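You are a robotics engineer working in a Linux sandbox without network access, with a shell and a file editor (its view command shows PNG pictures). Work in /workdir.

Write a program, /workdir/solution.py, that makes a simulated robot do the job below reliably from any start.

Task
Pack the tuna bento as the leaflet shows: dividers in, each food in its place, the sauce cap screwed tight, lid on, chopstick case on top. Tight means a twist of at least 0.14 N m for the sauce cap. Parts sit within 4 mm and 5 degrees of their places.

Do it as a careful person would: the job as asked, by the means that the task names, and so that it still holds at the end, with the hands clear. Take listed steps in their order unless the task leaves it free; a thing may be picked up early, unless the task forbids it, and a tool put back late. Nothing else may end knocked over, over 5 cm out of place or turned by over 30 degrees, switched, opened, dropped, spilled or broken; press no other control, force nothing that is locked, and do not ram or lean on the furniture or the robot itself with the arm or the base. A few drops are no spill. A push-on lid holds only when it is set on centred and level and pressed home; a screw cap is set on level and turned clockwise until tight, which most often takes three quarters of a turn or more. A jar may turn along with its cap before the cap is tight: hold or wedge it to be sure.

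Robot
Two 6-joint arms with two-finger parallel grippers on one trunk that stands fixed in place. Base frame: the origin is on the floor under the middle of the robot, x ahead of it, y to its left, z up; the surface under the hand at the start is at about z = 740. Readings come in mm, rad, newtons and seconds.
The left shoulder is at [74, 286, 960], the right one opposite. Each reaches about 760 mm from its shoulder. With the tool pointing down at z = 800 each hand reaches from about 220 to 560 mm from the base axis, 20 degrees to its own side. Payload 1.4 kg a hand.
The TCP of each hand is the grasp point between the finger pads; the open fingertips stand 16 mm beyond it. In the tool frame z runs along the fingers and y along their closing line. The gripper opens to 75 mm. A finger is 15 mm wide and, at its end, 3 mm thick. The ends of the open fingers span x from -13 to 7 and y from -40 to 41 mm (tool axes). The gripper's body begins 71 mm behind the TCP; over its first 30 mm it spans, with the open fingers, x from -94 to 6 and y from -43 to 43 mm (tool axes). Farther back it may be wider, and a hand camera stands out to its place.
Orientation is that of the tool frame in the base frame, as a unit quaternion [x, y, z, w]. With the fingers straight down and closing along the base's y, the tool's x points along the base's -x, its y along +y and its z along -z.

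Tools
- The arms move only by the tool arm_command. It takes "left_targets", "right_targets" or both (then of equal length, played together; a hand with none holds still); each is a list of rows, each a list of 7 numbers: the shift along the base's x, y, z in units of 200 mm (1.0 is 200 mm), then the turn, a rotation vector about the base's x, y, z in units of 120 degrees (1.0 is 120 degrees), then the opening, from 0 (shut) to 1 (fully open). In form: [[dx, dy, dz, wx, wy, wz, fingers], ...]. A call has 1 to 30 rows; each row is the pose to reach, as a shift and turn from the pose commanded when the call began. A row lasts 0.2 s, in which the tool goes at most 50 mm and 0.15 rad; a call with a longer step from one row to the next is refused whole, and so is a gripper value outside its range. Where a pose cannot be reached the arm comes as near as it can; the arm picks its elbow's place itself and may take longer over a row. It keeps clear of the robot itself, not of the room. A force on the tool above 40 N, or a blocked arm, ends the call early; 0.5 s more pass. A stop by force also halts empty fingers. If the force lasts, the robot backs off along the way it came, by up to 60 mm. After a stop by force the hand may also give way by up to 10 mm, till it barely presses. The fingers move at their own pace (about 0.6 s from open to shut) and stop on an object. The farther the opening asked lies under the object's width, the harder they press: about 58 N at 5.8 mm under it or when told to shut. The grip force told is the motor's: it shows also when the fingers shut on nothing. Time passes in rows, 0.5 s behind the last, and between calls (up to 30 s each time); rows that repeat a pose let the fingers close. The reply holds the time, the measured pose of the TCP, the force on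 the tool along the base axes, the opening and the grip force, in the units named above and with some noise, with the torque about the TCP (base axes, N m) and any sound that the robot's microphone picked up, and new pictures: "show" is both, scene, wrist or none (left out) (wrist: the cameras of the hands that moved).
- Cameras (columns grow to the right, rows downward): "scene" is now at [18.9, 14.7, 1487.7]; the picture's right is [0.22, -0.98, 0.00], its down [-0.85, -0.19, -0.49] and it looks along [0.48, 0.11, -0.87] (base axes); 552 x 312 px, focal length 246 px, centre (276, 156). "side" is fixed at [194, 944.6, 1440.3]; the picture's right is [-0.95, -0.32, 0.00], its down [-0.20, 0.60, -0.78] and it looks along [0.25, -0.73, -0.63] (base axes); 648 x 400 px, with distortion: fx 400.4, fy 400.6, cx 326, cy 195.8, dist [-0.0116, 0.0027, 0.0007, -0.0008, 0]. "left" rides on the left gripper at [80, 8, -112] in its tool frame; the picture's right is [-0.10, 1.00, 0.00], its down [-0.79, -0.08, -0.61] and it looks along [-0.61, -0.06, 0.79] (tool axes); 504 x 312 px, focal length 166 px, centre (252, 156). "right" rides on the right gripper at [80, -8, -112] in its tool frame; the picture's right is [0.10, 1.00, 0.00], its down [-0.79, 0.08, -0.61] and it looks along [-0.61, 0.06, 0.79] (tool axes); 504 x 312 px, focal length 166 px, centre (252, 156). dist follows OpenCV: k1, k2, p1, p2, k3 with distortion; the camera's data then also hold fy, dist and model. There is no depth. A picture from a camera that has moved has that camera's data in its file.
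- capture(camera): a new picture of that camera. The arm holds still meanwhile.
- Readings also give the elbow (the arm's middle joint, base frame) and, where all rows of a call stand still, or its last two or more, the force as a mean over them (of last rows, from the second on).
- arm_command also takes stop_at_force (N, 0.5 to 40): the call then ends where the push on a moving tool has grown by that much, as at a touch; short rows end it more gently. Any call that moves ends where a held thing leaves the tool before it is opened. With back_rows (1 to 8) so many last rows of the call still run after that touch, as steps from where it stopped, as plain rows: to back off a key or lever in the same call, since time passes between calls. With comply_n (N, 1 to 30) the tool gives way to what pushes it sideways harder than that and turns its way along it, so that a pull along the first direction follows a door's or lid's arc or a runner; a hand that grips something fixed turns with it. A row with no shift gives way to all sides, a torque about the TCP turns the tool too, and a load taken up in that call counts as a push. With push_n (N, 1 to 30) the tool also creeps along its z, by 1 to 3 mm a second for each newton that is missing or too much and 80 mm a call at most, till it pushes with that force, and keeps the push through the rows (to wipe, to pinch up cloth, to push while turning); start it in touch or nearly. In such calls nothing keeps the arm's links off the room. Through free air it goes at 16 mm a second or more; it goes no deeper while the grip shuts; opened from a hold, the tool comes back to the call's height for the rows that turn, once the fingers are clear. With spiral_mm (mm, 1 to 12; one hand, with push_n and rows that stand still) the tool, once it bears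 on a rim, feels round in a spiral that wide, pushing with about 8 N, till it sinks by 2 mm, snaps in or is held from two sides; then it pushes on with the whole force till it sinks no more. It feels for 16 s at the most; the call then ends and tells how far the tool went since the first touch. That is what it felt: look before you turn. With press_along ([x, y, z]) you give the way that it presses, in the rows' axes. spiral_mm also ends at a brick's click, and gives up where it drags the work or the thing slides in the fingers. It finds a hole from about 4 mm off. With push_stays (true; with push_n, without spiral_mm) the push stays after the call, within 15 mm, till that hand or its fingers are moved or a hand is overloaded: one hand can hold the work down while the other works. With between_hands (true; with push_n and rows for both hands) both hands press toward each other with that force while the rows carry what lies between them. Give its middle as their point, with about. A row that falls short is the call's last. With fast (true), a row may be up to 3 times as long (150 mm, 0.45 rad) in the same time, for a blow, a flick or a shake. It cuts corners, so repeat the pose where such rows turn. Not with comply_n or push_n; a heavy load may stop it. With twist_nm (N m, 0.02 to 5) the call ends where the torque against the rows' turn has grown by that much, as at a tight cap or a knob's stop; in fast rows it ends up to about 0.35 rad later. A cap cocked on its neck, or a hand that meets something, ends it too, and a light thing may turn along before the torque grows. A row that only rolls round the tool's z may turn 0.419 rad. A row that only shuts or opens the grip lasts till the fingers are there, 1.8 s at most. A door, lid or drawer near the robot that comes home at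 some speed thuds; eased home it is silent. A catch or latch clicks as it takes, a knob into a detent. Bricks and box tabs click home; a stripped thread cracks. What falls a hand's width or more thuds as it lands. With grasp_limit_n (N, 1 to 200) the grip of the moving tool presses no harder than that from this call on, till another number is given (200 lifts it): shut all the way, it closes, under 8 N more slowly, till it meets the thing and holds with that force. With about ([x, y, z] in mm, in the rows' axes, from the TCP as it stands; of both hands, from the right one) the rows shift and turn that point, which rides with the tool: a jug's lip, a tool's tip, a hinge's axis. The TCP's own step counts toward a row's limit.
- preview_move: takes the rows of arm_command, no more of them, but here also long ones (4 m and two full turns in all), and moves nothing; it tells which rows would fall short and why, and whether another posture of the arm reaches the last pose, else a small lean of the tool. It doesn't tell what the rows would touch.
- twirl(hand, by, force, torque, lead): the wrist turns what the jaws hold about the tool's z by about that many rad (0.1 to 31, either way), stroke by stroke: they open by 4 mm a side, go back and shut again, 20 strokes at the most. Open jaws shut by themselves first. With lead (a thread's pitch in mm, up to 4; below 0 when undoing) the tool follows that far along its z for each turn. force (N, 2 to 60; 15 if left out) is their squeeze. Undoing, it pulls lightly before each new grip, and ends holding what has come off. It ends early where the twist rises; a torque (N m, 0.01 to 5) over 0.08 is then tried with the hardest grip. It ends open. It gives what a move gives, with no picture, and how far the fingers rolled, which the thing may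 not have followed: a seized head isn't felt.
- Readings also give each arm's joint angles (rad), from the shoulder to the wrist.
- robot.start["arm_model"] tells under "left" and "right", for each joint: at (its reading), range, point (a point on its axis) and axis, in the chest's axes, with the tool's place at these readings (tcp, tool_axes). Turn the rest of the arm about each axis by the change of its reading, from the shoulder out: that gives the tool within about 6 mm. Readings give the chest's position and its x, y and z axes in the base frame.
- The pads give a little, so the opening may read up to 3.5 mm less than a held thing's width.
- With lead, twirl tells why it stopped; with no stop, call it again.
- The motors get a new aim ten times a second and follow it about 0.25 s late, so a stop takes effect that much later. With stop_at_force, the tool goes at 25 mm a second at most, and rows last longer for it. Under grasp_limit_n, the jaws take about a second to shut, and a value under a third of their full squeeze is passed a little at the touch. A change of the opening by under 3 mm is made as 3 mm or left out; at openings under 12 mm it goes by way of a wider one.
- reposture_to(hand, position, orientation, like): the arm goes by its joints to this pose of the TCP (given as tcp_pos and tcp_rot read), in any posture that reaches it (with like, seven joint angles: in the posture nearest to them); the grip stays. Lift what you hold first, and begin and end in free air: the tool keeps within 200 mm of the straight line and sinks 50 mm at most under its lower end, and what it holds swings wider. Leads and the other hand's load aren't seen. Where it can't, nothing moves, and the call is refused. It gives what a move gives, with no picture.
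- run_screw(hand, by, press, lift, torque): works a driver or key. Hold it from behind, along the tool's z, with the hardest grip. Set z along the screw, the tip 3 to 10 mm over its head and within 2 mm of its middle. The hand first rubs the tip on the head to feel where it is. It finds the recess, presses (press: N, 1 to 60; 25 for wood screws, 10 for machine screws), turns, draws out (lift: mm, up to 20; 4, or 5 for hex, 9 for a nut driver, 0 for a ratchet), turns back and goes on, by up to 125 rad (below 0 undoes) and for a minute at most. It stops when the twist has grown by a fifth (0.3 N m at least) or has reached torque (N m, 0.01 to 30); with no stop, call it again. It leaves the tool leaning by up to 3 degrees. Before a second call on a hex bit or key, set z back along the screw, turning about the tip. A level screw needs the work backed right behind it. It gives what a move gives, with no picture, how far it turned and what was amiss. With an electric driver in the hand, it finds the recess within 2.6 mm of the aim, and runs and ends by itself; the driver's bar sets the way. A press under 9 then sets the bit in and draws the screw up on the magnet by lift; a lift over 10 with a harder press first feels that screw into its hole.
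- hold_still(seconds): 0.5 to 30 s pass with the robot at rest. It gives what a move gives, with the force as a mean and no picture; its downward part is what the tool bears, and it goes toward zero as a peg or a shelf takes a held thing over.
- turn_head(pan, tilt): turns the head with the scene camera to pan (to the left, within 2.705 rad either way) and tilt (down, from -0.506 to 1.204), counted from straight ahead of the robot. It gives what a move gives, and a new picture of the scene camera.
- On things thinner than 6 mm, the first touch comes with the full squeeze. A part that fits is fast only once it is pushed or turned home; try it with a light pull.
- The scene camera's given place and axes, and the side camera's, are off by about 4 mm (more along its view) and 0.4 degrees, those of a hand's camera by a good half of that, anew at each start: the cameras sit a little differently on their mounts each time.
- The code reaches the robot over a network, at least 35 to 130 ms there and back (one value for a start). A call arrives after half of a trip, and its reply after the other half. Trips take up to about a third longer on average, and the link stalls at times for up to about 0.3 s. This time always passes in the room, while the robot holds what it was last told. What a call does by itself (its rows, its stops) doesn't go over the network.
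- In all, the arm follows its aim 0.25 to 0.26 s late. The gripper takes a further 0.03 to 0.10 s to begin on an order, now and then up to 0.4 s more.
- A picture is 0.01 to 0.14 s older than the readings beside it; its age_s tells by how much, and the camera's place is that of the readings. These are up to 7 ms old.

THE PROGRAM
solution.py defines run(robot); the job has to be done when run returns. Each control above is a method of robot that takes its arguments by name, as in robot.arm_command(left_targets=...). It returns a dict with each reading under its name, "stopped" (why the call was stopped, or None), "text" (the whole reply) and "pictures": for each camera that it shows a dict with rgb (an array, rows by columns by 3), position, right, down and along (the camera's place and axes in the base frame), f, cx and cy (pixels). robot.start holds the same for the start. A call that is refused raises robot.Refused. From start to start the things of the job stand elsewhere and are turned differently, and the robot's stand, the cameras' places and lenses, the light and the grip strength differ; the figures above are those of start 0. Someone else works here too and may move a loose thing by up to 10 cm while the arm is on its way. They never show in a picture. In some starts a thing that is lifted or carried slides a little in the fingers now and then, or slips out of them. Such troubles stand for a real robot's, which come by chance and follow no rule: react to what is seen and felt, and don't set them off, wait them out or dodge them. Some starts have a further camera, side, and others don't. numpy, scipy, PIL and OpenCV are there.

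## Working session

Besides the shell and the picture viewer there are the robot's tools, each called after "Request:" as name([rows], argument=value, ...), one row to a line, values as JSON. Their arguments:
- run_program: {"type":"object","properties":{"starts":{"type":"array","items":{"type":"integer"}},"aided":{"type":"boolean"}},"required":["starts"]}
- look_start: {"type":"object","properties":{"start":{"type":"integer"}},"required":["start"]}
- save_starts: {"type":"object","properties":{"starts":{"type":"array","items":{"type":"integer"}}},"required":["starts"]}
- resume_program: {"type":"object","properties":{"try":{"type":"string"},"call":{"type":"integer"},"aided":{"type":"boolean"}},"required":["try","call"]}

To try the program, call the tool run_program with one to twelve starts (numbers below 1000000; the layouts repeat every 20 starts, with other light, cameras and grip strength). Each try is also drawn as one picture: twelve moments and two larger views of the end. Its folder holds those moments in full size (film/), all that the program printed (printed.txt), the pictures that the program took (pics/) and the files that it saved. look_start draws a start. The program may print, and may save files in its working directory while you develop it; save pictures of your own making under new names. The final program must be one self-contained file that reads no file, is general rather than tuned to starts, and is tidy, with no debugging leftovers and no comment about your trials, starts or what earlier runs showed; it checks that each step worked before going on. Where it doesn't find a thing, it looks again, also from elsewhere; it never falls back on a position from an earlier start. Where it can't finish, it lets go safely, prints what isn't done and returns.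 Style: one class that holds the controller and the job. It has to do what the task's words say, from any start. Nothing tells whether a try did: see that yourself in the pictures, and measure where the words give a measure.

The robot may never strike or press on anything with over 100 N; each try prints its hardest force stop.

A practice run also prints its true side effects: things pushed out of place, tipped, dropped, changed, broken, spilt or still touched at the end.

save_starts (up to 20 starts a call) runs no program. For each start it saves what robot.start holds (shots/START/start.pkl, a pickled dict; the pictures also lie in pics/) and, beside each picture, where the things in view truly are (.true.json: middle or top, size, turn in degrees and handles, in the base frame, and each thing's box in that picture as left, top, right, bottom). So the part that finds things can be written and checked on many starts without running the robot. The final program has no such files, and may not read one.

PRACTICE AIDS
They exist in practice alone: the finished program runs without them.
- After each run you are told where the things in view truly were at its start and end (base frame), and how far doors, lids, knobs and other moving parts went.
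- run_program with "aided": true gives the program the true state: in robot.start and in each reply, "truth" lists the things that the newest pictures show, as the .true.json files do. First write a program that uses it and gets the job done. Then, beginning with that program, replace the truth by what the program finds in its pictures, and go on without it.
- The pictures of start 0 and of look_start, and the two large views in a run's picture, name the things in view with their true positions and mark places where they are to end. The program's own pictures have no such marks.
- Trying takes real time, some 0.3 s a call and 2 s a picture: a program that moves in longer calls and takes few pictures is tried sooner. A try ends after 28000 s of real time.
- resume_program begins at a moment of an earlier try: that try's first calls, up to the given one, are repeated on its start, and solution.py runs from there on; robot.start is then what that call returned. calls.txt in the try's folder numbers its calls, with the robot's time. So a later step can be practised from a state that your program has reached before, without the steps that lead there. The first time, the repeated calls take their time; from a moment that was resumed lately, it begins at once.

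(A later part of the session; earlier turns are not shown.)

View /workdir/tmp/a.png

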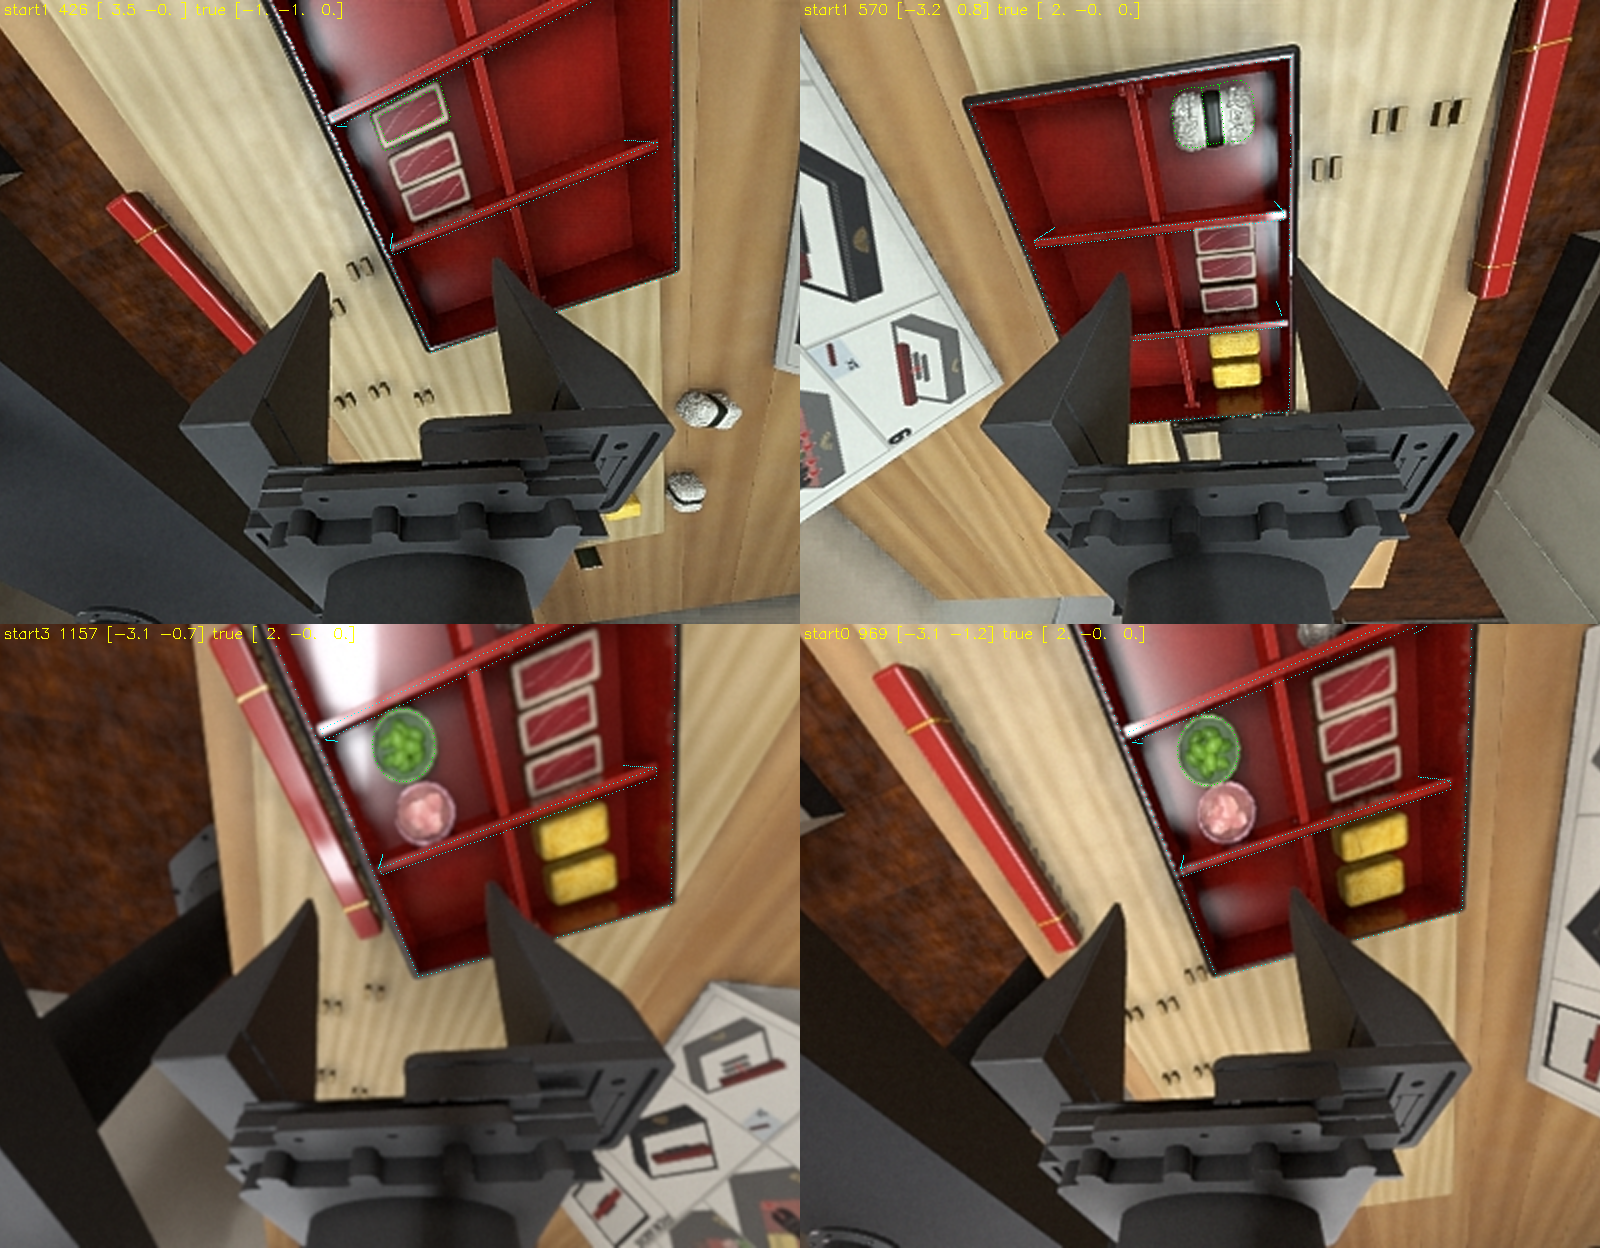

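```bash
cd /workdir && cat src/00_head.py src/05_arm.py src/10_shapes.py
```

```text
"""Packs the tuna bento as its leaflet shows.

The left arm assembles; the right arm hands it the things that lie beyond its reach.  The arms' readings
are a few degrees off, so one Kalman filter estimates their errors together with the places of all things,
from the edges of known shapes in the hand cameras' pictures.  Lengths are in mm, angles in rad.
"""
from contextlib import suppress
from itertools import islice
from types import SimpleNamespace

import cv2
import numpy as np
from numpy.linalg import inv, norm
from scipy.spatial.transform import Rotation

DEG = np.pi / 180
TABLE_Z, BOARD_Z = 740.0, 750.0
BOARD_HALF = np.array([161.4, 441, 5])


# ---------------------------------------------------------------- rigid poses (4 x 4, any leading axes)

def shift(x=0.0, y=0.0, z=0.0):
    out = np.zeros(np.broadcast(x, y, z).shape + (4, 4)) + np.eye(4)
    out[..., 0, 3], out[..., 1, 3], out[..., 2, 3] = x, y, z
    return out


def turn(axis, angle):
    a, b = (axis + 1) % 3, (axis + 2) % 3
    out = np.zeros(np.shape(angle) + (4, 4)) + np.eye(4)
    out[..., a, a] = out[..., b, b] = np.cos(angle)
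    out[..., b, a], out[..., a, b] = np.sin(angle), -np.sin(angle)
    return out


def twist(step):
    """The pose for a shift and a rotation vector."""
    step = np.array(step, float)
    out = shift(step[..., 0], step[..., 1], step[..., 2])
    spin = Rotation.from_rotvec(step[..., 3:].reshape(-1, 3))
    out[..., :3, :3] = spin.as_matrix().reshape(step.shape[:-1] + (3, 3))
    return out


def untwist(pose):
    spin = Rotation.from_matrix(pose[..., :3, :3].reshape(-1, 3, 3)).as_rotvec()
    return np.concatenate([pose[..., :3, 3], spin.reshape(pose.shape[:-2] + (3,))], -1)


def carry(pose, points):
    return points @ np.swapaxes(pose[..., :3, :3], -1, -2) + pose[..., None, :3, 3]


def unit(vectors):
    return vectors / (norm(vectors, axis=-1, keepdims=True) + 1e-9)


def yaw_of(pose):
    return np.arctan2(pose[..., 1, 0] - pose[..., 0, 1], pose[..., 0, 0] + pose[..., 1, 1])


def tilt_of(pose):
    return np.arccos(np.clip(pose[..., 2, 2], -1, 1))


def wrap(angle, period=2 * np.pi):
    return (angle + period / 2) % period - period / 2


def grid(*axes):
    """All combinations of the axes' values, one flat array for each axis."""
    return [values.ravel() for values in np.meshgrid(*axes, indexing='ij')]


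# ---------------------------------------------------------------- the arm

SIDE = {'left': 1, 'right': -1}
JOINT_LOW = np.array([-2.0, -1.3, 0.45, -1.47, -1.4, -1.99])
JOINT_HIGH = np.array([2.0, 1.9, 2.9, 1.49, 1.4, 1.99])
JOINT_SINK = np.array([0, 5, 3.5, 0, 0, 0]) / 1e3
FLIP = np.diag([-1.0, 1, -1, 1])
CAMERA_MOUNT = {'left': twist([79.5, 8.0, -111.5, -0.4964, -0.5476, 1.6019]),
                'right': twist([79.5, -7.7, -112.0, -0.5334, -0.4840, 1.4158])}


def links(hand, q):
    """Poses of shoulder, elbow, pitch joint, wrist and tool."""
    q = np.moveaxis(np.asarray(q), -1, 0)
    shoulder = shift(60, 300 * SIDE[hand], 960) @ turn(2, q[0]) @ shift(20)
    elbow = shoulder @ turn(1, q[1]) @ shift(z=264)
    pitch = elbow @ turn(1, q[2] - np.pi / 2) @ shift(245, 0, 60)
    wrist = pitch @ turn(1, q[3] - np.pi / 2) @ shift(z=-74)
    tool = wrist @ turn(0, q[4]) @ turn(2, q[5]) @ FLIP @ shift(44, 0, 166.3)
    return shoulder, elbow, pitch, wrist, tool


def forward(hand, q):
    return links(hand, q)[-1]


def inverse(hand, tool):
    """Joint angles for a tool pose; one that is too far gives an elbow angle below its range."""
    wrist = shift(-60, -300 * SIDE[hand], -960) @ tool @ shift(-44, 0, -166.3) @ FLIP
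    pan = np.arctan2(wrist[..., 1, 3], wrist[..., 0, 3])
    m = turn(2, -pan) @ wrist
    pitch = np.arctan2(m[..., 0, 2], m[..., 2, 2])
    out, up = m[..., 0, 3] - 20 + 74 * np.sin(pitch), m[..., 2, 3] + 74 * np.cos(pitch)
    span, upper, fore = np.hypot(out, up), 264.0, np.hypot(245, 60)
    lift = np.arctan2(out, up) - np.arccos(np.clip((upper**2 + span**2 - fore**2) / (2 * upper * span), -1, 1))
    bend = np.arccos(np.clip((span**2 - upper**2 - fore**2) / (2 * upper * fore), -1, 1)) + np.arctan2(60, 245)
    return np.stack([pan, lift, bend, pitch + np.pi - lift - bend, -np.arcsin(np.clip(m[..., 1, 2], -1, 1)),
                     np.arctan2(m[..., 1, 0], m[..., 1, 1])], -1)


def joint_margin(q):
    return np.minimum(q - JOINT_LOW, JOINT_HIGH - q).min(-1)


def gravity_load(hand, q):
    """Torque of the arm's own weight on each joint, N m."""
    shoulder, elbow, pitch, _, tool = links(hand, q)
    base = inv(shoulder)
    elbow, pitch, gripper = base @ elbow, base @ pitch, base @ tool @ shift(-34, 0, -116)
    at_pitch = 0.0108 * (gripper - pitch)[..., 0, 3]
    at_elbow = at_pitch + 0.02 * (pitch - elbow)[..., 0, 3]
    none = 0 * at_pitch
    return np.stack([none, at_elbow + 0.032 * elbow[..., 0, 3], at_elbow, at_pitch,
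                     -0.0108 * gripper[..., 1, 3], none], -1)


def friction_lag(hand, q):
    """How far each joint comes to rest behind its command."""
    return (np.array([6.5, 6, 7.5, 12.5, 13.5, 12.7]) + np.array([0, 2, 1.3, 0, 0, 0]) * abs(gravity_load(hand, q))) / 1e3


# An arm's errors, six numbers each: joint offset, sag per N m, play, wander, camera mount, arm base.
ERROR_MEAN = DEG * np.array([[0] * 6, [0, 0.03, 0, 0.4, 0.05, 0], [0.16, 0.07, 0.04, 0.04, 0.09, 0.08],
                             [0] * 6, [0] * 6, [0] * 6]).ravel()
ERROR_SPREAD = np.r_[DEG * np.array([1.2, 1.8, 1.8, 2.8, 2.2, 2.5, 0, 0.08, 0.15, 0.3, 0.4, 0]),
                     DEG * np.array([0.05] * 6 + [0.1, 0.12, 0.14, 0.2, 0.2, 0.2]),
                     [1.6, 1.3, 2.0], [0.25 * DEG] * 3, [2.5, 2.5, 2.0], [0.35 * DEG] * 3]
WANDER = slice(18, 24)


def true_tool(hand, q, slack, errors):
    """The tool's pose at these readings; slack tells at which end of its play each joint stands."""
    offset, sag, play, wander, _, base = np.moveaxis(errors.reshape(errors.shape[:-1] + (6, 6)), -2, 0)
    load = gravity_load(hand, q)
    droop = sag * load + np.array([0, 0, 0, 0.08, 0.08, 0]) * DEG * np.tanh(load / 0.08)
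    foot = shift(60, 300 * SIDE[hand], 900)
    return foot @ twist(base) @ inv(foot) @ forward(hand, q + offset + droop - play * slack + wander)


def true_mount(hand, errors):
    return CAMERA_MOUNT[hand] @ twist(errors[..., 24:30])


def finger_points(opening, step):
    """Points on the edges of both fingers, in the tool's frame."""
    height = np.r_[np.arange(0, 48, step), 48, 60, 73, 87]
    front = np.interp(height, [0, 8, 16, 29, 43, 87], [-8, -11, -14, -22, -35, -78])
    rear = np.interp(height, [0, 8, 16], [4, 6, 7])
    thick = np.interp(height, [0, 12, 43, 87], [3, 3.7, 10, 21])
    half = opening / 2 + 0 * height
    lines = [(front, half), (front, half + 3), ((front + rear) / 2, half + thick), (rear, half + thick), (rear, half)]
    one = np.vstack([np.c_[x, y, 16 - height] for x, y in lines])
    return np.stack([one, one * [1, -1, 1]])


BODY_POINTS = np.vstack([np.c_[tuple(grid(np.linspace(-94, 6, 6), np.linspace(-46, 46, 5), [-71, -101]))],
                         np.c_[tuple(grid([-84, -44, -4], [-40, 0, 40], [-140, -180, -220]))],
                         np.c_[tuple(grid([30, 55, 75], [-22, 0, 22], [-104, -150]))],
                         [(x, y, z) for x, z in ((92, -105), (104, -120), (104, -150)) for y in (-22, 0, 22)]])


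# ---------------------------------------------------------------- shapes

# Colour of each material as brightness, red over green and green over blue (see colour_features, times 100):
# means, spreads and the three correlations.
COLOURS = {
    'board': (0, 3.4, 7.6, 16, 0.7, 0.9, -0.4, -0.3, 0.6),
    'table': (-24, 8.3, 10.1, 18, 1.3, 1.2, -0.6, -0.35, 0.7),
    'floor': (-115, 17, 9, 25, 4, 2, -0.3, -0.2, 0.8),
    'grey': (-45, 0, 0.5, 35, 1.3, 2, -0.2, -0.2, 0.6),
    'red': (-77, 52, 4, 28, 7, 1.2, -0.65, 0, 0.26),
    'black': (-130, 1.5, 6, 40, 2, 4, 0, -0.5, 0.4),
    'brown': (-115, 10, 6, 30, 4.5, 3, -0.7, -0.4, 0.3),
    'flesh': (-45, 28, -0.7, 22, 7, 1.3, -0.85, 0.4, -0.5),
    'fat': (15, 6, 3.3, 20, 1.8, 1.3, -0.5, -0.3, 0),
    'crust': (-75, 10, 11, 30, 2.8, 2.8, -0.7, -0.8, 0.7),
    'yellow': (-3, 5.5, 21, 26, 2.4, 3.5, -0.78, -0.2, 0.5),
    'white': (15, 0, 2, 22, 0.9, 1.5, -0.37, -0.59, -0.1),
    'green': (-41, -9.7, 19, 30, 4.6, 7, 0.3, -0.41, -0.9),
    'pink': (-10, 11, 0.7, 28, 2.1, 1.5, -0.57, -0.31, -0.16),
}
# Glossy materials mirror what is around them, and so may look like any of several others.
GLOSSY = {'lacquer': ('red', 'flesh', 'pink'), 'lacquer side': ('red', 'flesh', 'brown', 'floor', 'crust'),
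          'black lacquer': ('black', 'grey'), 'rice': ('white', 'grey'),
          'glazed flesh': ('flesh', 'pink'), 'glazed fat': ('fat', 'white'),
          'seared': ('crust', 'brown', 'floor'), 'dark gloss': ('brown', 'floor'), 'glare': ('black', 'grey', 'white')}
MATERIALS = list(COLOURS) + list(GLOSSY) + ['sauce', 'mirror', 'lining']


def solid(rings, place=np.eye(4), traced=None, posts=slice(None)):
    """Faces and edges of a stack of rounded rectangles.

    A ring is (half x, half y, corner radius, z, material up to the next ring).  traced names the rings
    whose edges are to be looked for, and posts the bands between them whose upright edges are; all, if left out.
    """
    angle = (np.arange(4)[:, None] + np.linspace(0, 1, 7)).ravel() * np.pi / 2
    corner = np.repeat([[1, 1], [-1, 1], [-1, -1], [1, -1]], 7, 0)
    rim = np.c_[np.cos(angle), np.sin(angle)]
    nodes = np.array([carry(place, np.c_[corner * [x - r, y - r] + r * rim, np.full(28, z)])
                      for x, y, r, z, _ in rings])
    after = np.roll(nodes, -1, 1)
    faces = np.stack([nodes[:-1], after[:-1], after[1:], nodes[1:]], 2).reshape(-1, 4, 3)
    index = np.arange(len(faces)).reshape(-1, 28)
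    area = norm(np.cross(faces[:, 2] - faces[:, 0], faces[:, 3] - faces[:, 1]), axis=1) / 2
    pairs = [(nodes[k, j], after[k, j], index[k - 1, j], index[k, j])
             for k in traced or range(1, len(rings) - 1) for j in range(28)]
    for k, band in list(enumerate(index))[posts]:
        wide = [j for j in range(28) if area[band[j]] > 1e-6]
        pairs += [(nodes[k, j], nodes[k + 1, j], band[before], band[j]) for before, j in zip(np.roll(wide, 1), wide)]
    pairs = [pair for pair in pairs if area[list(pair[2:])].min() > 1e-6]
    return SimpleNamespace(faces=faces, area=area, ends=np.array([pair[:2] for pair in pairs]).reshape(-1, 2, 3),
                           sides=np.array([pair[2:] for pair in pairs], int).reshape(-1, 2),
                           material=np.repeat([MATERIALS.index(ring[4]) for ring in rings[:-1]], 28))


def block(x, y, r, z, material, place=np.eye(4), bevel=0.0):
    """A block of one material about its middle, by its half sizes."""
    wall = [(x, y, r, -z, material), (x, y, r, z - bevel, material)]
    top = [(x - bevel, y - bevel, max(r - bevel, 0), z, material)] if bevel else []
    return solid([(0, 0, 0, -z, material)] + wall + top + [(0, 0, 0, z, material)], place)


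def disc(*profile, **edges):
    return solid([(r, r, r, z, material) for r, z, material in profile], **edges)


def shape(solids, half, period, boxes=None, count=360, lined=False, panes=(), sharp=False):
    """A thing's looks and bulk.  period is the turn about z after which it looks the same (0: any turn);
    boxes, as (middle, half sizes), stand for it where it hides or blocks something; panes block but don't hide.
    Behind the edges of a lined shape lies its own lining; those of a sharp one show mostly by contrast."""
    start = np.cumsum([0] + [len(part.faces) for part in solids])
    faces, area, material = (np.concatenate([getattr(part, key) for part in solids])
                             for key in ('faces', 'area', 'material'))
    normal = unit(np.cross(faces[:, 2] - faces[:, 0], faces[:, 3] - faces[:, 1]))
    pick = np.searchsorted(np.cumsum(area), (np.arange(count) + 0.5) / count * area.sum())
    u, v = (np.arange(count) * np.array([[0.7549], [0.5698]]) % 1)[..., None]
    a, b, c, d = np.moveaxis(faces[pick], 1, 0)
    near, far = norm(b - a, axis=1, keepdims=True), norm(c - d, axis=1, keepdims=True)
    v = v * (near + far) / (near + np.sqrt(near**2 + v * (far**2 - near**2)) + 1e-9)
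    return SimpleNamespace(
        half=np.array(half, float), period=period, lined=lined, small=max(half) < 50, sharp=sharp or max(half) < 50,
        boxes=np.array(boxes or [((0, 0, 0), half)], float), panes=np.array(panes, float),
        normal=normal, middle=faces.mean(1), material=material, ends=np.concatenate([part.ends for part in solids]),
        sides=np.concatenate([part.sides + first for part, first in zip(solids, start)]),
        points=(1 - v) * (a + u * (b - a)) + v * (d + u * (c - d)), face=pick, patch=area.sum() / count)


def frame_boxes(x, y, wall, low, high):
    z, half = (low + high) / 2, (high - low) / 2
    return ([((0, side * (y - wall / 2), z), (x, wall / 2, half)) for side in (-1, 1)]
            + [((side * (x - wall / 2), 0, z), (wall / 2, y, half)) for side in (-1, 1)])


def cup(material):
    return shape([disc((0, -13, material), (16.3, -13, material), (17.5, 13, material), (0, 13, material))],
                 (17.5, 17.5, 13), 0)


def divider(x, y=0, top='lacquer'):
    return solid([(0, 0, 0, -17, top), (x, 2.5, 0, -17, 'lacquer side'), (x, 2.5, 0, 17, top), (0, 0, 0, 17, top)],
                 shift(y=y), traced=[2])


def lid(z=0.0):
    """The lid alone or, at its height z over the box's middle, the closed box."""
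    rings = [(118.6, 83.1, 0, -11), (118.6, 83.1, 0, -5), (123.5, 88, 0, -5), (123.5, 88, 0, -1), (113.7, 78.2, 0, -1)]
    frame = solid([ring + ('black lacquer',) for ring in rings], shift(z=z), traced=[2, 3], posts=slice(0))
    rails = [((0, y, z + 5), (44.5, 1.8, 6)) for y in (-14.7, 14.7)]
    return shape([frame] + [block(x, y, 0, up, 'black lacquer', shift(*middle)) for middle, (x, y, up) in rails],
                 (123.5, 88, 27.5 if z else 11), np.pi, frame_boxes(123.5, 88, 10, -27.5 if z else -8, z - 1) + rails, 900,
                 panes=[((0, 0, z - 6), (118, 83, 5))], sharp=True)


def rice_ball():
    end = [(0, 0, 0, 24), (7, 6, 5, 24), (12, 11, 8, 22), (14.7, 13.7, 9.5, 18), (15.5, 14.5, 10, 12),
           (14.8, 13.8, 10, 5)]
    rings = [(x, y, r, -z) for x, y, r, z in end] + end[::-1]
    return shape([solid([ring + ('black' if k == 5 else 'rice',) for k, ring in enumerate(rings)],
                        turn(0, np.pi / 2))], (15.5, 24, 14.5), np.pi)


FLOOR_Z, LID_Z = -17.5, 32.5
SHAPES = {
    'box': shape([solid([(123.5, 88, 3, -27.5, 'black'), (123.5, 88, 3, 27.5, 'black'), (119.4, 83.6, 0, 27.5, 'red'),
                         (119.4, 83.6, 0, -17.5, 'lining'), (0, 0, 0, -17.5, 'lining')], traced=[2], posts=slice(0))],
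                 (123.5, 88, 27.5), np.pi,
                 frame_boxes(123.5, 88, 4, -27.5, 27.5) + [((0, 0, -22.5), (123.5, 88, 5))], 900, True),
    'lid': lid(),
    'closed box': lid(LID_Z),
    'long divider': shape([divider(117.5)], (117.5, 2.5, 17), np.pi),
    'short divider': shape([divider(82)], (82, 2.5, 17), np.pi),
    'rack': shape([divider(x, y, 'lacquer side') for x, y in ((117.5, 38), (82, 0), (82, -38))], (117.5, 40, 17),
                  2 * np.pi, count=900),
    'tuna': shape([solid([(0, 0, 0, -8, 'seared'), (11, 22, 2, -8, 'seared'), (11, 22, 2, 8, 'glazed fat'),
                          (7.5, 18.5, 0.5, 8, 'glazed flesh'), (0, 0, 0, 8, 'glazed flesh')])], (11, 22, 8), np.pi),
    'omelette': shape([block(13, 21, 5, 11, 'yellow', bevel=1.5)], (13, 21, 11), np.pi),
    'rice ball': rice_ball(),
    'roll': shape([disc((0, -12, 'black'), (16, -12, 'black'), (16, 12, 'white'), (5.5, 12, 'green'), (0, 12, 'green'))],
                  (16, 16, 12), 0),
    'bean cup': cup('green'),
    'ginger cup': cup('pink'),
    'pot': shape([disc((0, -14.5, 'mirror'), (17.8, -14.5, 'mirror'), (17.8, 5, 'mirror'), (15.8, 14.5, 'mirror'),
                       posts=slice(2)),
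                  disc((15.8, 8, 'mirror'), (15.8, 14.5, 'sauce'), (0, 14.5, 'sauce'))], (18, 18, 14.5), 0),
    'closed pot': shape([disc((0, -16.8, 'mirror'), (17.8, -16.8, 'mirror'), (17.8, 7.2, 'yellow'), (19.4, 7.2, 'yellow'),
                              (19.4, 16.8, 'yellow'), (0, 16.8, 'yellow'), traced=[1, 3, 4])], (19.4, 19.4, 16.8), 0),
    'cap': shape([block(19.4, 19.4, 19.4, 4.8, 'yellow')], (19.4, 19.4, 4.8), 0),
    'case': shape([block(100, 11, 2, 9, 'lacquer', bevel=1.5)], (100, 11, 9), np.pi, sharp=True),
}
```

```bash
cd /workdir && cat src/15_vision.py src/16_room.py src/17_match.py src/18_grips.py
```

```text
# ---------------------------------------------------------------- pictures

LEVELS = 44
CELL = 3.0
OPPONENT = np.array([[0.7, -0.7, 0], [0.4, 0.4, -0.8], [0.23, 0.23, 0.23]], np.float32)


def colour_features(rgb):
    total = rgb.sum(-1) + 30
    return 100 * np.stack([np.log(total / 480), (rgb[..., 0] - rgb[..., 1]) / total,
                           (rgb[..., 1] - rgb[..., 2]) / total], -1)


def colour_table():
    """For each material and colour bin: from 1 (looks like it) to -1 (looks like something else)."""
    level = (np.arange(LEVELS) + 0.5)**2 * 400 / LEVELS**2
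    features = colour_features(np.c_[tuple(grid(level, level, level))])
    fits = []
    for values in COLOURS.values():
        mean, spread, (ya, yb, ab) = np.reshape(values, (3, 3))
        cov = np.outer(spread, spread) * [[1, ya, yb], [ya, 1, ab], [yb, ab, 1]] + np.diag([0, 0.4, 0.4])
        away = features - mean
        fits.append(-4 * np.log1p((away @ inv(cov) * away).sum(1) / 5) - np.log(np.linalg.det(cov)) / 2)
    fits = np.array(fits)
    rivals = [np.delete(fits, k, 0).max(0).clip(-13) for k in range(len(fits))]
    table = np.clip((fits - rivals + 1.2) / 2.5, -1, 1).astype(np.float32)
    glossy = [table[[MATERIALS.index(name) for name in names]].max(0) for names in GLOSSY.values()]
    red, dark, glare = glossy[0], glossy[-2], np.minimum(glossy[-1], 0.1)
    return np.r_[table, glossy, [np.maximum(dark, glare), 0.6 * dark.clip(0), np.maximum(red, glare)]]


LIKENESS = colour_table()


def board_balance(pixels):
    """Gains that give the board its usual hue, from pixels most of which show it; None if they are too few."""
    pixels = pixels[(pixels[:, 1] > 50) & (pixels[:, 0] < 252)] + 1.0
    hue = pixels / pixels[:, 1:2] / [1.105, 1, 0.765]
    hue = hue[(abs(hue[:, 0] - 1) < 0.2) & (abs(hue[:, 2] - 1) < 0.25)]
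    if len(hue) < 150:
        return None
    return 1 / np.median(hue[hue[:, 0] < np.quantile(hue[:, 0], 0.25) + 0.04], 0)


def make_view(picture):
    pose = shift(*picture['position'])
    pose[:3, :3] = Rotation.from_matrix(np.c_[picture['right'], picture['down'], picture['along']]).as_matrix()
    return SimpleNamespace(pose=pose, hand=None, f=picture['f'], centre=np.array([picture['cx'], picture['cy']]) - 0.5,
                           bins=picture['rgb'].reshape(-1, 3), free=np.ones(picture['rgb'].shape[:2], np.uint8))


def develop(view, rgb, gains):
    """Evens out light and colour cast, and sorts the pixels into colour bins."""
    rgb = rgb.astype(np.float32) * (gains * 105 / rgb.mean()).astype(np.float32)
    level = np.minimum(np.sqrt(cv2.GaussianBlur(rgb, (0, 0), 0.5) / 400) * LEVELS, LEVELS - 1).astype(np.int32)
    view.bins = level.reshape(-1, 3) @ np.array([LEVELS**2, LEVELS, 1], np.int32)
    view.colour = cv2.GaussianBlur(rgb @ OPPONENT.T, (0, 0), 0.6)


def project(view, points):
    """Pixels of points given in the camera's frame."""
    return points[..., :2] / np.maximum(points[..., 2:], 1) * view.f + view.centre


def look_up(view, pixels):
    """Colour bins at these pixels, and whether the pixels show the room rather than the hand."""
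    rows, columns = view.free.shape
    u, v = np.moveaxis((pixels + 0.5).astype(np.int32), -1, 0)
    inside = (u > 0) & (u < columns - 1) & (v > 0) & (v < rows - 1)
    index = np.where(inside, v * columns + u, 0)
    return view.bins[index], inside & (view.free.ravel()[index] > 0)


def mask_hand(view, opening):
    """Marks the pixels that the view's own fingers and gripper cover."""
    to_camera = inv(CAMERA_MOUNT[view.hand])
    parts = [finger[(finger[:, 2] <= top) & (finger[:, 2] >= top - 30)]
             for finger in finger_points(opening, 6) for top in (16, -2, -26, -44)]
    for part in parts + [np.c_[tuple(grid([-94, 8], [-48, 48], [-69, -101]))]]:
        hull = cv2.convexHull(project(view, carry(to_camera, part)).round().astype(np.int32))
        cv2.fillConvexPoly(view.free, hull, 0)
        cv2.polylines(view.free, [hull], True, 0, 7)


def hidden(eye, points, blocks):
    """Which points lie behind one of the blocks, which are (inverse poses, half sizes)."""
    into, half = blocks
    if not len(half):
        return np.zeros(len(points), bool)
    start = carry(into, eye[None])
    ray = carry(into, points) - start + 1e-9
    enter, leave = (-np.sign(ray) * half[:, None] - start) / ray, (np.sign(ray) * half[:, None] - start) / ray
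    enter, leave = enter.max(-1), leave.min(-1)
    return ((enter < leave) & (enter > 0) & (enter < 1 - 2.5 / norm(ray, axis=-1))).any(0)


def agreement(view, shape, poses, blocks):
    """How many pixels speak for each pose less those against it, and how many pixels the shape covers in view.

    poses and blocks are in the camera's frame; what is hidden is judged at the first pose.
    """
    points = carry(poses[0], shape.points)
    keep = (shape.normal[shape.face] @ poses[0, :3, :3].T * unit(points)).sum(1) < 0.45
    keep[keep] = ~hidden(np.zeros(3), points[keep], blocks)
    if shape.lined:
        keep &= ~hidden(inv(poses[0])[:3, 3], shape.points, (shift(*-shape.boxes[:, 0].T), shape.boxes[:, 1] - 1))
    poses, face = poses.astype(np.float32), shape.face[keep]
    points = carry(poses, shape.points[keep].astype(np.float32))
    normals = shape.normal[face].astype(np.float32) @ np.swapaxes(poses[:, :3, :3], 1, 2)
    bins, seen = look_up(view, project(view, points))
    cover = np.maximum(-np.einsum('pnk,pnk->pn', normals, points), 0) / np.maximum(points[..., 2], 30)**3
    cover = cover * (seen & (points[..., 2] > 30)) * shape.patch * view.f**2
    return (cover * LIKENESS[shape.material[face], bins]).sum(1), cover.sum(1)


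def search(view, shape, pose, cov, blocks, rng, rounds=5, count=160):
    """The pose near this one (camera frame; cov in the shape's own) that the colours speak for most.

    Returns the pose, the agreeing area in square mm and the share of the visible area that agrees.
    """
    def rate(steps):
        return np.array(agreement(view, shape, pose @ twist(steps), blocks)) * (max(pose[2, 3], 30) / view.f)**2

    size = 4 * np.prod(np.sort(shape.half)[1:])
    root = np.linalg.cholesky(cov + 1e-10 * np.eye(6))
    mean, spread = np.zeros(6), 1.3 * np.eye(6)
    for _ in range(rounds):
        draws = np.vstack([mean, mean + rng.standard_normal((count, 6)) @ spread.T])
        merit = 40 * rate(draws @ root.T)[0] / size - (draws**2).sum(1) / 2
        best = draws[np.argsort(-merit)[:count // 10]]
        mean = np.average(best, 0, np.linspace(1, 0.1, len(best)))
        spread = np.linalg.cholesky(np.cov(best.T) + 0.1 * spread @ spread.T)
    area, cover = rate((root @ mean)[None])[:, 0]
    return pose @ twist(root @ mean), area, area / max(cover, 0.15 * size)


def edge_points(view, shape, pose, blocks):
    """Points along the edges that show at this pose, their normals in the picture, and the faces on either side."""
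    facing = ((inv(pose)[:3, 3] - shape.middle) * shape.normal).sum(1) > 0
    sides = np.where(facing[shape.sides[:, :1]], shape.sides, shape.sides[:, ::-1])
    crease = facing[sides[:, 1]] | shape.lined
    shows = facing[sides[:, 0]] & (~crease | (np.diff(shape.material[sides])[:, 0] != 0))
    length = np.cumsum(norm(shape.ends[:, 1] - shape.ends[:, 0], axis=1) * shows)
    count = int(np.clip(length[-1] / 2, 2, 240))
    along = (np.arange(count) + 0.5) / count * length[-1]
    edge = np.searchsorted(length, along)
    tangent = unit(shape.ends[edge, 1] - shape.ends[edge, 0])
    points = shape.ends[edge, 1] - tangent * (length[edge] - along)[:, None]
    seen = carry(pose, points)
    pixels = project(view, seen)
    normal = unit(project(view, carry(pose, points + tangent)) - pixels)[:, ::-1] * [1, -1]
    inward = project(view, carry(pose, points + unit(shape.middle[sides[edge, 0]] - points))) - pixels
    normal *= -np.sign((inward * normal).sum(1, keepdims=True))
    keep = look_up(view, pixels)[1] & (seen[:, 2] > 30) & ~hidden(np.zeros(3), seen, blocks)
    return points[keep], pixels[keep], normal[keep], shape.material[sides[edge[keep]]], crease[edge[keep]]


def find_edges(view, shape, pixels, normal, materials, crease, reach, sharp=False):
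    """Offset of the picture's edge along each normal, and its weight.

    The materials' likeness tells roughly where the edge is; the steepest change of colour tells exactly.
    With sharp, any strong change of colour counts too: shade and mirroring disguise the materials.
    """
    steps = np.arange(-reach - 3, reach + 3.01, 0.5)
    line = (pixels[:, None] + normal[:, None] * steps[:, None]).astype(np.float32)
    bins, seen = look_up(view, line)
    colour = cv2.remap(view.colour, line[..., 0], line[..., 1], cv2.INTER_CUBIC, borderMode=cv2.BORDER_REPLICATE)
    belongs = np.where(crease[:, None], (LIKENESS[materials[:, :1], bins] - LIKENESS[materials[:, 1:], bins]) / 2,
                       LIKENESS[np.unique(shape.material)[:, None, None], bins].max(0))
    drop = sum(belongs[:, 6 - k:len(steps) - 6 - k] - belongs[:, 6 + k:len(steps) - 6 + k] for k in (1, 2, 3, 4)) / 8
    if sharp:
        contrast = norm(colour[:, 3:-9] - colour[:, 9:-3], axis=2) / (colour[:, 6:-6, 2] + 15)
        drop = np.maximum(drop, 0.3 * drop) + 0.7 * np.tanh(contrast / 0.4)
    rows = np.arange(len(pixels))[:, None]
    rough = (drop * (1 - 0.3 * (steps[6:-6] / reach)**2)).argmax(1)[:, None] + 6
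    near = colour[rows, rough + np.arange(-6, 7)]
    profile = (near * unit(near[:, 2:5].sum(1) - near[:, 8:11].sum(1))[:, None]).sum(-1)
    slope = profile[:, :-4] - profile[:, 4:]
    peak = slope[:, 1:-1].argmax(1)[:, None] + 1
    before, top, after = slope[rows, peak + [-1, 0, 1]].T
    offset = steps[rough + peak - 4][:, 0] + (before - after) / 4 / np.minimum(before - 2 * top + after, -1e-3)
    good = (top > 4) & (top >= np.maximum(before, after)) & seen[rows, rough + [-3, 3]].all(1)
    good &= drop[rows, rough - 6][:, 0] > 0.25
    return np.where(good, offset, 0), good / (0.3 + 5 / np.maximum(top, 1))**2


def fit_edges(view, shape, pose, cov, blocks, reaches=(4, 3, 2, 2)):
    """Fits the shape's edges, starting from a pose (camera frame) that is known within cov.

    Returns the pose that the edges alone ask for, its information matrix and the share of edge points found.
    A seventh unknown takes up how much blur widens the outline.
    """
    prior = np.zeros((7, 7))
    prior[:6, :6], prior[6, 6] = inv(cov + 1e-8 * np.eye(6)), 1 / 0.45**2
    state = np.zeros(7)
    for reach in reaches:
        now = pose @ twist(state[:6])
        points, pixels, normal, materials, crease = edge_points(view, shape, now, blocks)
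        if len(points) < 12:
            return pose, np.zeros((6, 6)), 0.0
        offset, weight = find_edges(view, shape, pixels, normal, materials, crease, reach, shape.sharp)
        seen = carry(now, points)
        pull = np.c_[normal, -(normal * seen[:, :2]).sum(1) / seen[:, 2]] * view.f / seen[:, 2:] @ now[:3, :3]
        slopes = np.c_[pull, np.cross(points, pull), ~crease | shape.lined]
        wanted = offset + slopes[:, :6] @ state[:6]
        for _ in range(4):
            miss = wanted - slopes @ state
            weighted = slopes.T * weight * min(1, 60 / len(points)) / (1 + (miss / (0.25 * reach))**2)
            info, force = weighted @ slopes, weighted @ wanted
            state = np.linalg.solve(info + prior, force)
    share = np.mean((weight > 0) & (abs(wanted - slopes @ state) < 0.9))
    blur = info[:6, 6] / (info[6, 6] + prior[6, 6])
    info, force = info[:6, :6] - np.outer(blur, info[6, :6]), force[:6] - blur * force[6]
    return pose @ twist(np.linalg.solve(info + 1e-3 * prior[:6, :6], force + 1e-3 * prior[:6, :6] @ state[:6])), \
        info, share


# ---------------------------------------------------------------- distances

def distances(points, solids):
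    """Distance of each point from the nearest solid (pose, half sizes, corner radius), up to 60 mm."""
    flat = points.reshape(-1, 3).astype(np.float32)
    least, low, high = np.full(len(flat), 60.0), flat.min(0, initial=1e4), flat.max(0, initial=-1e4)
    for pose, half, corner in solids:
        middle, extent = pose[:3, 3], abs(pose[:3, :3]) @ half + 60
        if (middle - extent < high).all() and (middle + extent > low).all():
            near = np.flatnonzero(abs(flat[:, 2] - middle[2]) < extent[2])
            near = near[(abs(flat[near, :2] - middle[:2]) < extent[:2]).all(1)]
            x, y, z = (abs((flat[near] - middle) @ pose[:3, :3]) - half + [corner, corner, 0]).T
            side = np.hypot(x.clip(0), y.clip(0)) + np.minimum(np.maximum(x, y), 0) - corner
            gap = np.hypot(side.clip(0), z.clip(0)) + np.minimum(np.maximum(side, z), 0)
            least[near] = np.minimum(least[near], gap)
    return least.reshape(points.shape[:-1])


def hand_points(opening, step=5):
    """Balls (x, y, z, radius) that stand for the hand, in the tool's frame."""
    fingers = finger_points(opening, step).reshape(-1, 3)
    return np.r_[np.c_[fingers, np.zeros(len(fingers))], np.c_[BODY_POINTS, np.full(len(BODY_POINTS), 8)]]


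def opened(balls, openings):
    """The points of a shut hand's balls, with the fingers moved to each of these openings."""
    sides = np.repeat([1, -1, 0], [(len(balls) - len(BODY_POINTS)) // 2] * 2 + [len(BODY_POINTS)])
    return balls[:, :3] + sides[:, None] * [0, 0.5, 0] * openings[..., None, None]


def corner_points(shape, step=12):
    """Points along the edges of the shape's bulk."""
    x, y, z = shape.half
    if not shape.period:
        angle, height = grid(np.arange(16) * np.pi / 8, [-z, z])
        return np.c_[x * np.cos(angle), x * np.sin(angle), height]
    points = np.c_[tuple(grid(*(np.linspace(-1, 1, int(2 * half / step) + 2) for half in shape.half)))]
    return points[(abs(points) == 1).sum(1) >= 2] * shape.half


def straight(start, goal, step, slow=True):
    """Poses along a straight way, at most step mm apart, closer together towards the end."""
    way = untwist(inv(start) @ goal)
    count = max(norm(way[:3]) / step, norm(way[3:]) * 250 / step, 1)
    share = np.linspace(0, 1, int(count) + 2)[1:]
    return start @ twist((share * (1.6 - 0.6 * share) if slow else share)[:, None] * way)


def in_sight(hand, tools, points):
    """Which points the hand's camera sees beside the open fingers, at each of the tool's poses."""
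    seen = carry(inv(tools @ CAMERA_MOUNT[hand]), points)
    u, v = np.moveaxis(seen[..., :2] / seen[..., 2:].clip(1), -1, 0)
    return (abs(u) < 1.3) & (abs(v) < 0.8) & ((v < -0.22) | (abs(u) > 0.8 + v) | (abs(u) < 0.1) & (v < 0.1))


def covered(view, blocks):
    """A copy of the view in which these blocks (camera frame) count as not seen."""
    rows, columns = view.free.shape
    v, u = grid(np.arange(2, rows, 4), np.arange(2, columns, 4))
    behind = hidden(np.zeros(3), 2e3 * np.c_[(np.c_[u, v] - view.centre) / view.f, np.ones(len(u))], blocks)
    behind = cv2.resize(behind.reshape(rows // 4, -1).astype(np.uint8), (columns, rows))
    return SimpleNamespace(**{**vars(view), 'free': view.free * (1 - behind)})


def resting_turns(kind, tumbled):
    """The ways in which a thing may lie, upright first, each with the height of its middle.

    Things that look alike from above and below, or from all sides, have fewer ways that can be told apart.
    """
    shape = SHAPES[kind]
    x, y, z = shape.half
    ways = [(np.eye(4), z)]
    if shape.small and kind not in ('rice ball', 'cap'):
        ways += [(turn(1, np.pi / 2), x)] + [(turn(1, np.pi), z)] * (tumbled and kind != 'omelette')
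    if kind.endswith('divider') and tumbled:
        ways += [(turn(0, np.pi / 2), y)]
    return ways


def outline_share(view, shape, pose, blocks):
    """The share of the shape's edges that the picture shows at this pose (camera frame)."""
    _, pixels, normal, materials, crease = edge_points(view, shape, pose, blocks)
    if len(pixels) < 8:
        return 0.0
    return np.mean(find_edges(view, shape, pixels, normal, materials, crease, 2)[1] > 0)


def matches(sights, shape, rest, ground, count):
    """Places and yaws at which the shape's top, turned by `rest`, matches the pictures best.

    ground is a grid of points, CELL apart, at the height of that top.
    """
    cells, points = ground.shape[:2], ground.reshape(-1, 3).astype(np.float32)
    upward = (shape.normal[shape.face] @ rest[2, :3]).clip(0)
    materials = np.unique(shape.material[shape.face[upward > 0.3]])
    maps, weights = np.zeros((len(materials), len(points)), np.float32), 1e-4
    for view, to_camera, _ in sights:
        seen = carry(to_camera.astype(np.float32), points)
        bins, free = look_up(view, project(view, seen))
        weight = free * (seen[:, 2] > 30) * (view.f / norm(seen, axis=1))**2 * (unit(seen) @ to_camera[:3, 2])**4
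        maps, weights = maps + LIKENESS[materials[:, None], bins] * weight, weights + weight
    maps = ((maps - 1e-4) / weights).astype(np.float32).reshape(-1, *cells)
    maps -= np.array([cv2.GaussianBlur(each, (0, 0), 30 / CELL) for each in maps])
    reach = int(norm(shape.half) / CELL) + 1
    span = shape.period if rest[2, 2]**2 > 0.5 else 2 * np.pi
    best, best_yaw = np.full(cells, -np.inf), np.zeros(cells)
    for yaw in np.arange(0, span + 1e-3, min(0.5, 6 / shape.half.max())):
        spots = (carry(turn(2, yaw) @ rest, shape.points)[:, :2] / CELL).round().astype(int) + reach
        score = 0
        for material, likeness in zip(materials, maps):
            kernel = np.zeros((2 * reach + 1,) * 2, np.float32)
            np.add.at(kernel, tuple(spots.T), upward * (shape.material[shape.face] == material) * shape.patch)
            score = score + cv2.filter2D(likeness, -1, kernel, borderType=cv2.BORDER_CONSTANT)
        best_yaw[score > best], best = yaw, np.maximum(best, score)
    found = []
    while len(found) < count and best.max() > 0:
        cell = np.unravel_index(best.argmax(), cells)
        found.append(shift(*ground[cell][:2]) @ turn(2, best_yaw[cell]) @ rest)
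        best[norm(ground - ground[cell], axis=2) < 24] = 0
    return found


# ---------------------------------------------------------------- grips and places

HOVER = 55.0
FINE = np.array([1.0, 1.0, 1.5, 0.02, 0.02, 0.02])
PITCHES = np.array([-45, -35, -25, -16, -8, 0, 8, 16, 25, 33, 40, 45, 48]) * DEG
# Where things are taken if not across their middle: x, y, z, the hand's heading, width, depth of the tips, cost.
HANDLES = {
    'box': [(0, y, 20, heading, 4.6, 16, 0) for y in (-85.8, 85.8) for heading in (0, 180)]
    + [(x, y, 20, heading, 4.6, 16, 0.8) for x in (-121.5, 121.5) for y in (-25, 25) for heading in (90, 270)],
    'long divider': [(34, 0, 13, 180, 5, 16, 0), (-34, 0, 13, 0, 5, 16, 0)],
    'short divider': [(x, 0, 13, heading, 5, 16, 0.5 * ((x > 0) == (heading == 0)))
                      for x in (-24, 24) for heading in (0, 180)],
    'lid': [(0, 0, 5, heading, 33, 3.5, 0) for heading in (0, 180)]
    + [(0, y, 5, heading, 3.6, 3.5, 3) for y in (-14.7, 14.7) for heading in (0, 180)],
    'case': [(side * x, 0, 0, heading, 22, 4, cost) for side, heading in ((1, 0), (-1, 180))
             for x, cost in ((0, 0), (60, 0.5), (85, 1.4), (-60, 1.7), (-85, 2.4))],
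    'closed pot': [(0, 0, 12, heading, 38.8, 3.5, 0) for heading in range(0, 360, 15)],
}
SQUEEZE = {'box': 58, 'long divider': 58, 'short divider': 58, 'lid': 30, 'case': 25, 'pot': 15, 'cap': 45,
           'closed pot': 30}
SOFT_SQUEEZE = 3.5
# The leaflet's places: x to the right and y to the back for someone who faces the gold fan, and the turn.
PLACES = {'long divider': [(0, 0, 0)], 'short divider': [(-40.2, 0, 90), (40.2, 0, 90)],
          'tuna': [(-24.5, 43, 0), (24.5, 43, 0), (0, 43, 0)], 'omelette': [(64, 43, 0), (98, 43, 0)],
          'rice ball': [(-99, 43, 0), (-63, 43, 0)], 'ginger cup': [(18.75, -43, 0)], 'bean cup': [(-18.75, -43, 0)],
          'roll': [(-99, -43, 0), (-63, -43, 0)], 'pot': [(81, -43, 0)], 'lid': [(0, 0, 0)], 'case': [(0, 0, 0)]}
# The left arm's joint angles at which it shows the pot to the right hand, and the twist that it gives the cap.
SHOWING, TIGHT = np.array([-0.35, 0.52, 1.7, 0.15, -0.55, 0]), 0.2


def resting_frame(shape, pose):
    """The turn, in a thing's own frame, whose z is the axis that points most nearly up."""
    up = pose[2, :3]
    if abs(up[2]) > norm(up[:2]):
        return turn(1, np.pi * (up[2] < 0))
    heading = np.arctan2(up[1], up[0])
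    return turn(2, np.round(heading / (np.pi / 2)) * np.pi / 2 if shape.period else heading) @ turn(1, np.pi / 2)


def levelled(shape, pose):
    """The pose set level on the side that is lowest, with the middle at z = 0, and the middle's height over that side."""
    rest = resting_frame(shape, pose)
    level = shift(*pose[:2, 3]) @ turn(2, yaw_of(pose @ rest)) @ inv(rest)
    return level, abs(level[2, :3]) @ shape.half if shape.period else shape.half[2 * int(abs(level[2, 2]) > 0.5)]


def handles(kind, pose):
    """Where a thing that lies like this can be taken: poses in its frame whose y is the closing line, and for
    each the width, the depth of the fingertips, the cost, and how far along and up the grip may be shifted."""
    shape = SHAPES[kind]
    rest = resting_frame(shape, pose) if shape.small else np.eye(4)
    half = abs(rest[:3, :3].T) @ shape.half if shape.period else np.roll(shape.half, int(abs(rest[2, 2]) < 0.5))
    circular = not shape.period and abs(rest[2, 2]) > 0.5
    if kind in HANDLES and (shape.period or circular):
        rows = [row + (0, 0) for row in HANDLES[kind]]
    else:
        deepest = max(half[2] - 4.5, 3)
        rows = [(0, 0, 0, heading, 2 * half[int(heading % 180 == 0)], depth, 0.1 * (deepest - depth),
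                 max(half[int(heading % 180 > 0)] - 9, 0) * (not circular), 0.3 * half[2])
                for heading in range(0, 360, 15 if circular else 90) for depth in {deepest, 3, 0.5}]
    x, y, z, heading, *figures = np.array(rows).T
    return rest @ shift(x, y, z) @ turn(2, heading * DEG), np.array(figures).T


def grip_poses(anchors, figures, draws):
    """The tool's poses for grips at these handles, the same once the pads have set the thing straight between
    them, and their costs.  A draw is pitch, skew, incline and the shares of the shifts along and up."""
    (_, depth, cost, along, rise), (pitch, skew, incline, *shares) = figures.T, draws.T
    along, rise = along * shares[0], rise * shares[1]
    anchors, hand = anchors @ shift(along, 0, rise), turn(1, pitch) @ FLIP @ shift(2.5, 0, depth - 16)
    return (anchors @ turn(2, skew) @ turn(0, incline) @ hand, anchors @ turn(0, incline / 2 * (rise > 0)) @ hand,
            cost + 1.2 * abs(pitch) + 4 * abs(skew) + 4 * abs(incline) + 0.06 * abs(along) + 0.15 * rise)


def backed(tools, distance):
    """The tool's poses drawn upward by this distance, in the plane of its fingers."""
    way = unit([0, 0, 1] - tools[..., :3, 1] * tools[..., 2:3, 1]) * np.asarray(distance)[..., None]
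    return shift(*np.moveaxis(way, -1, 0)) @ tools
```

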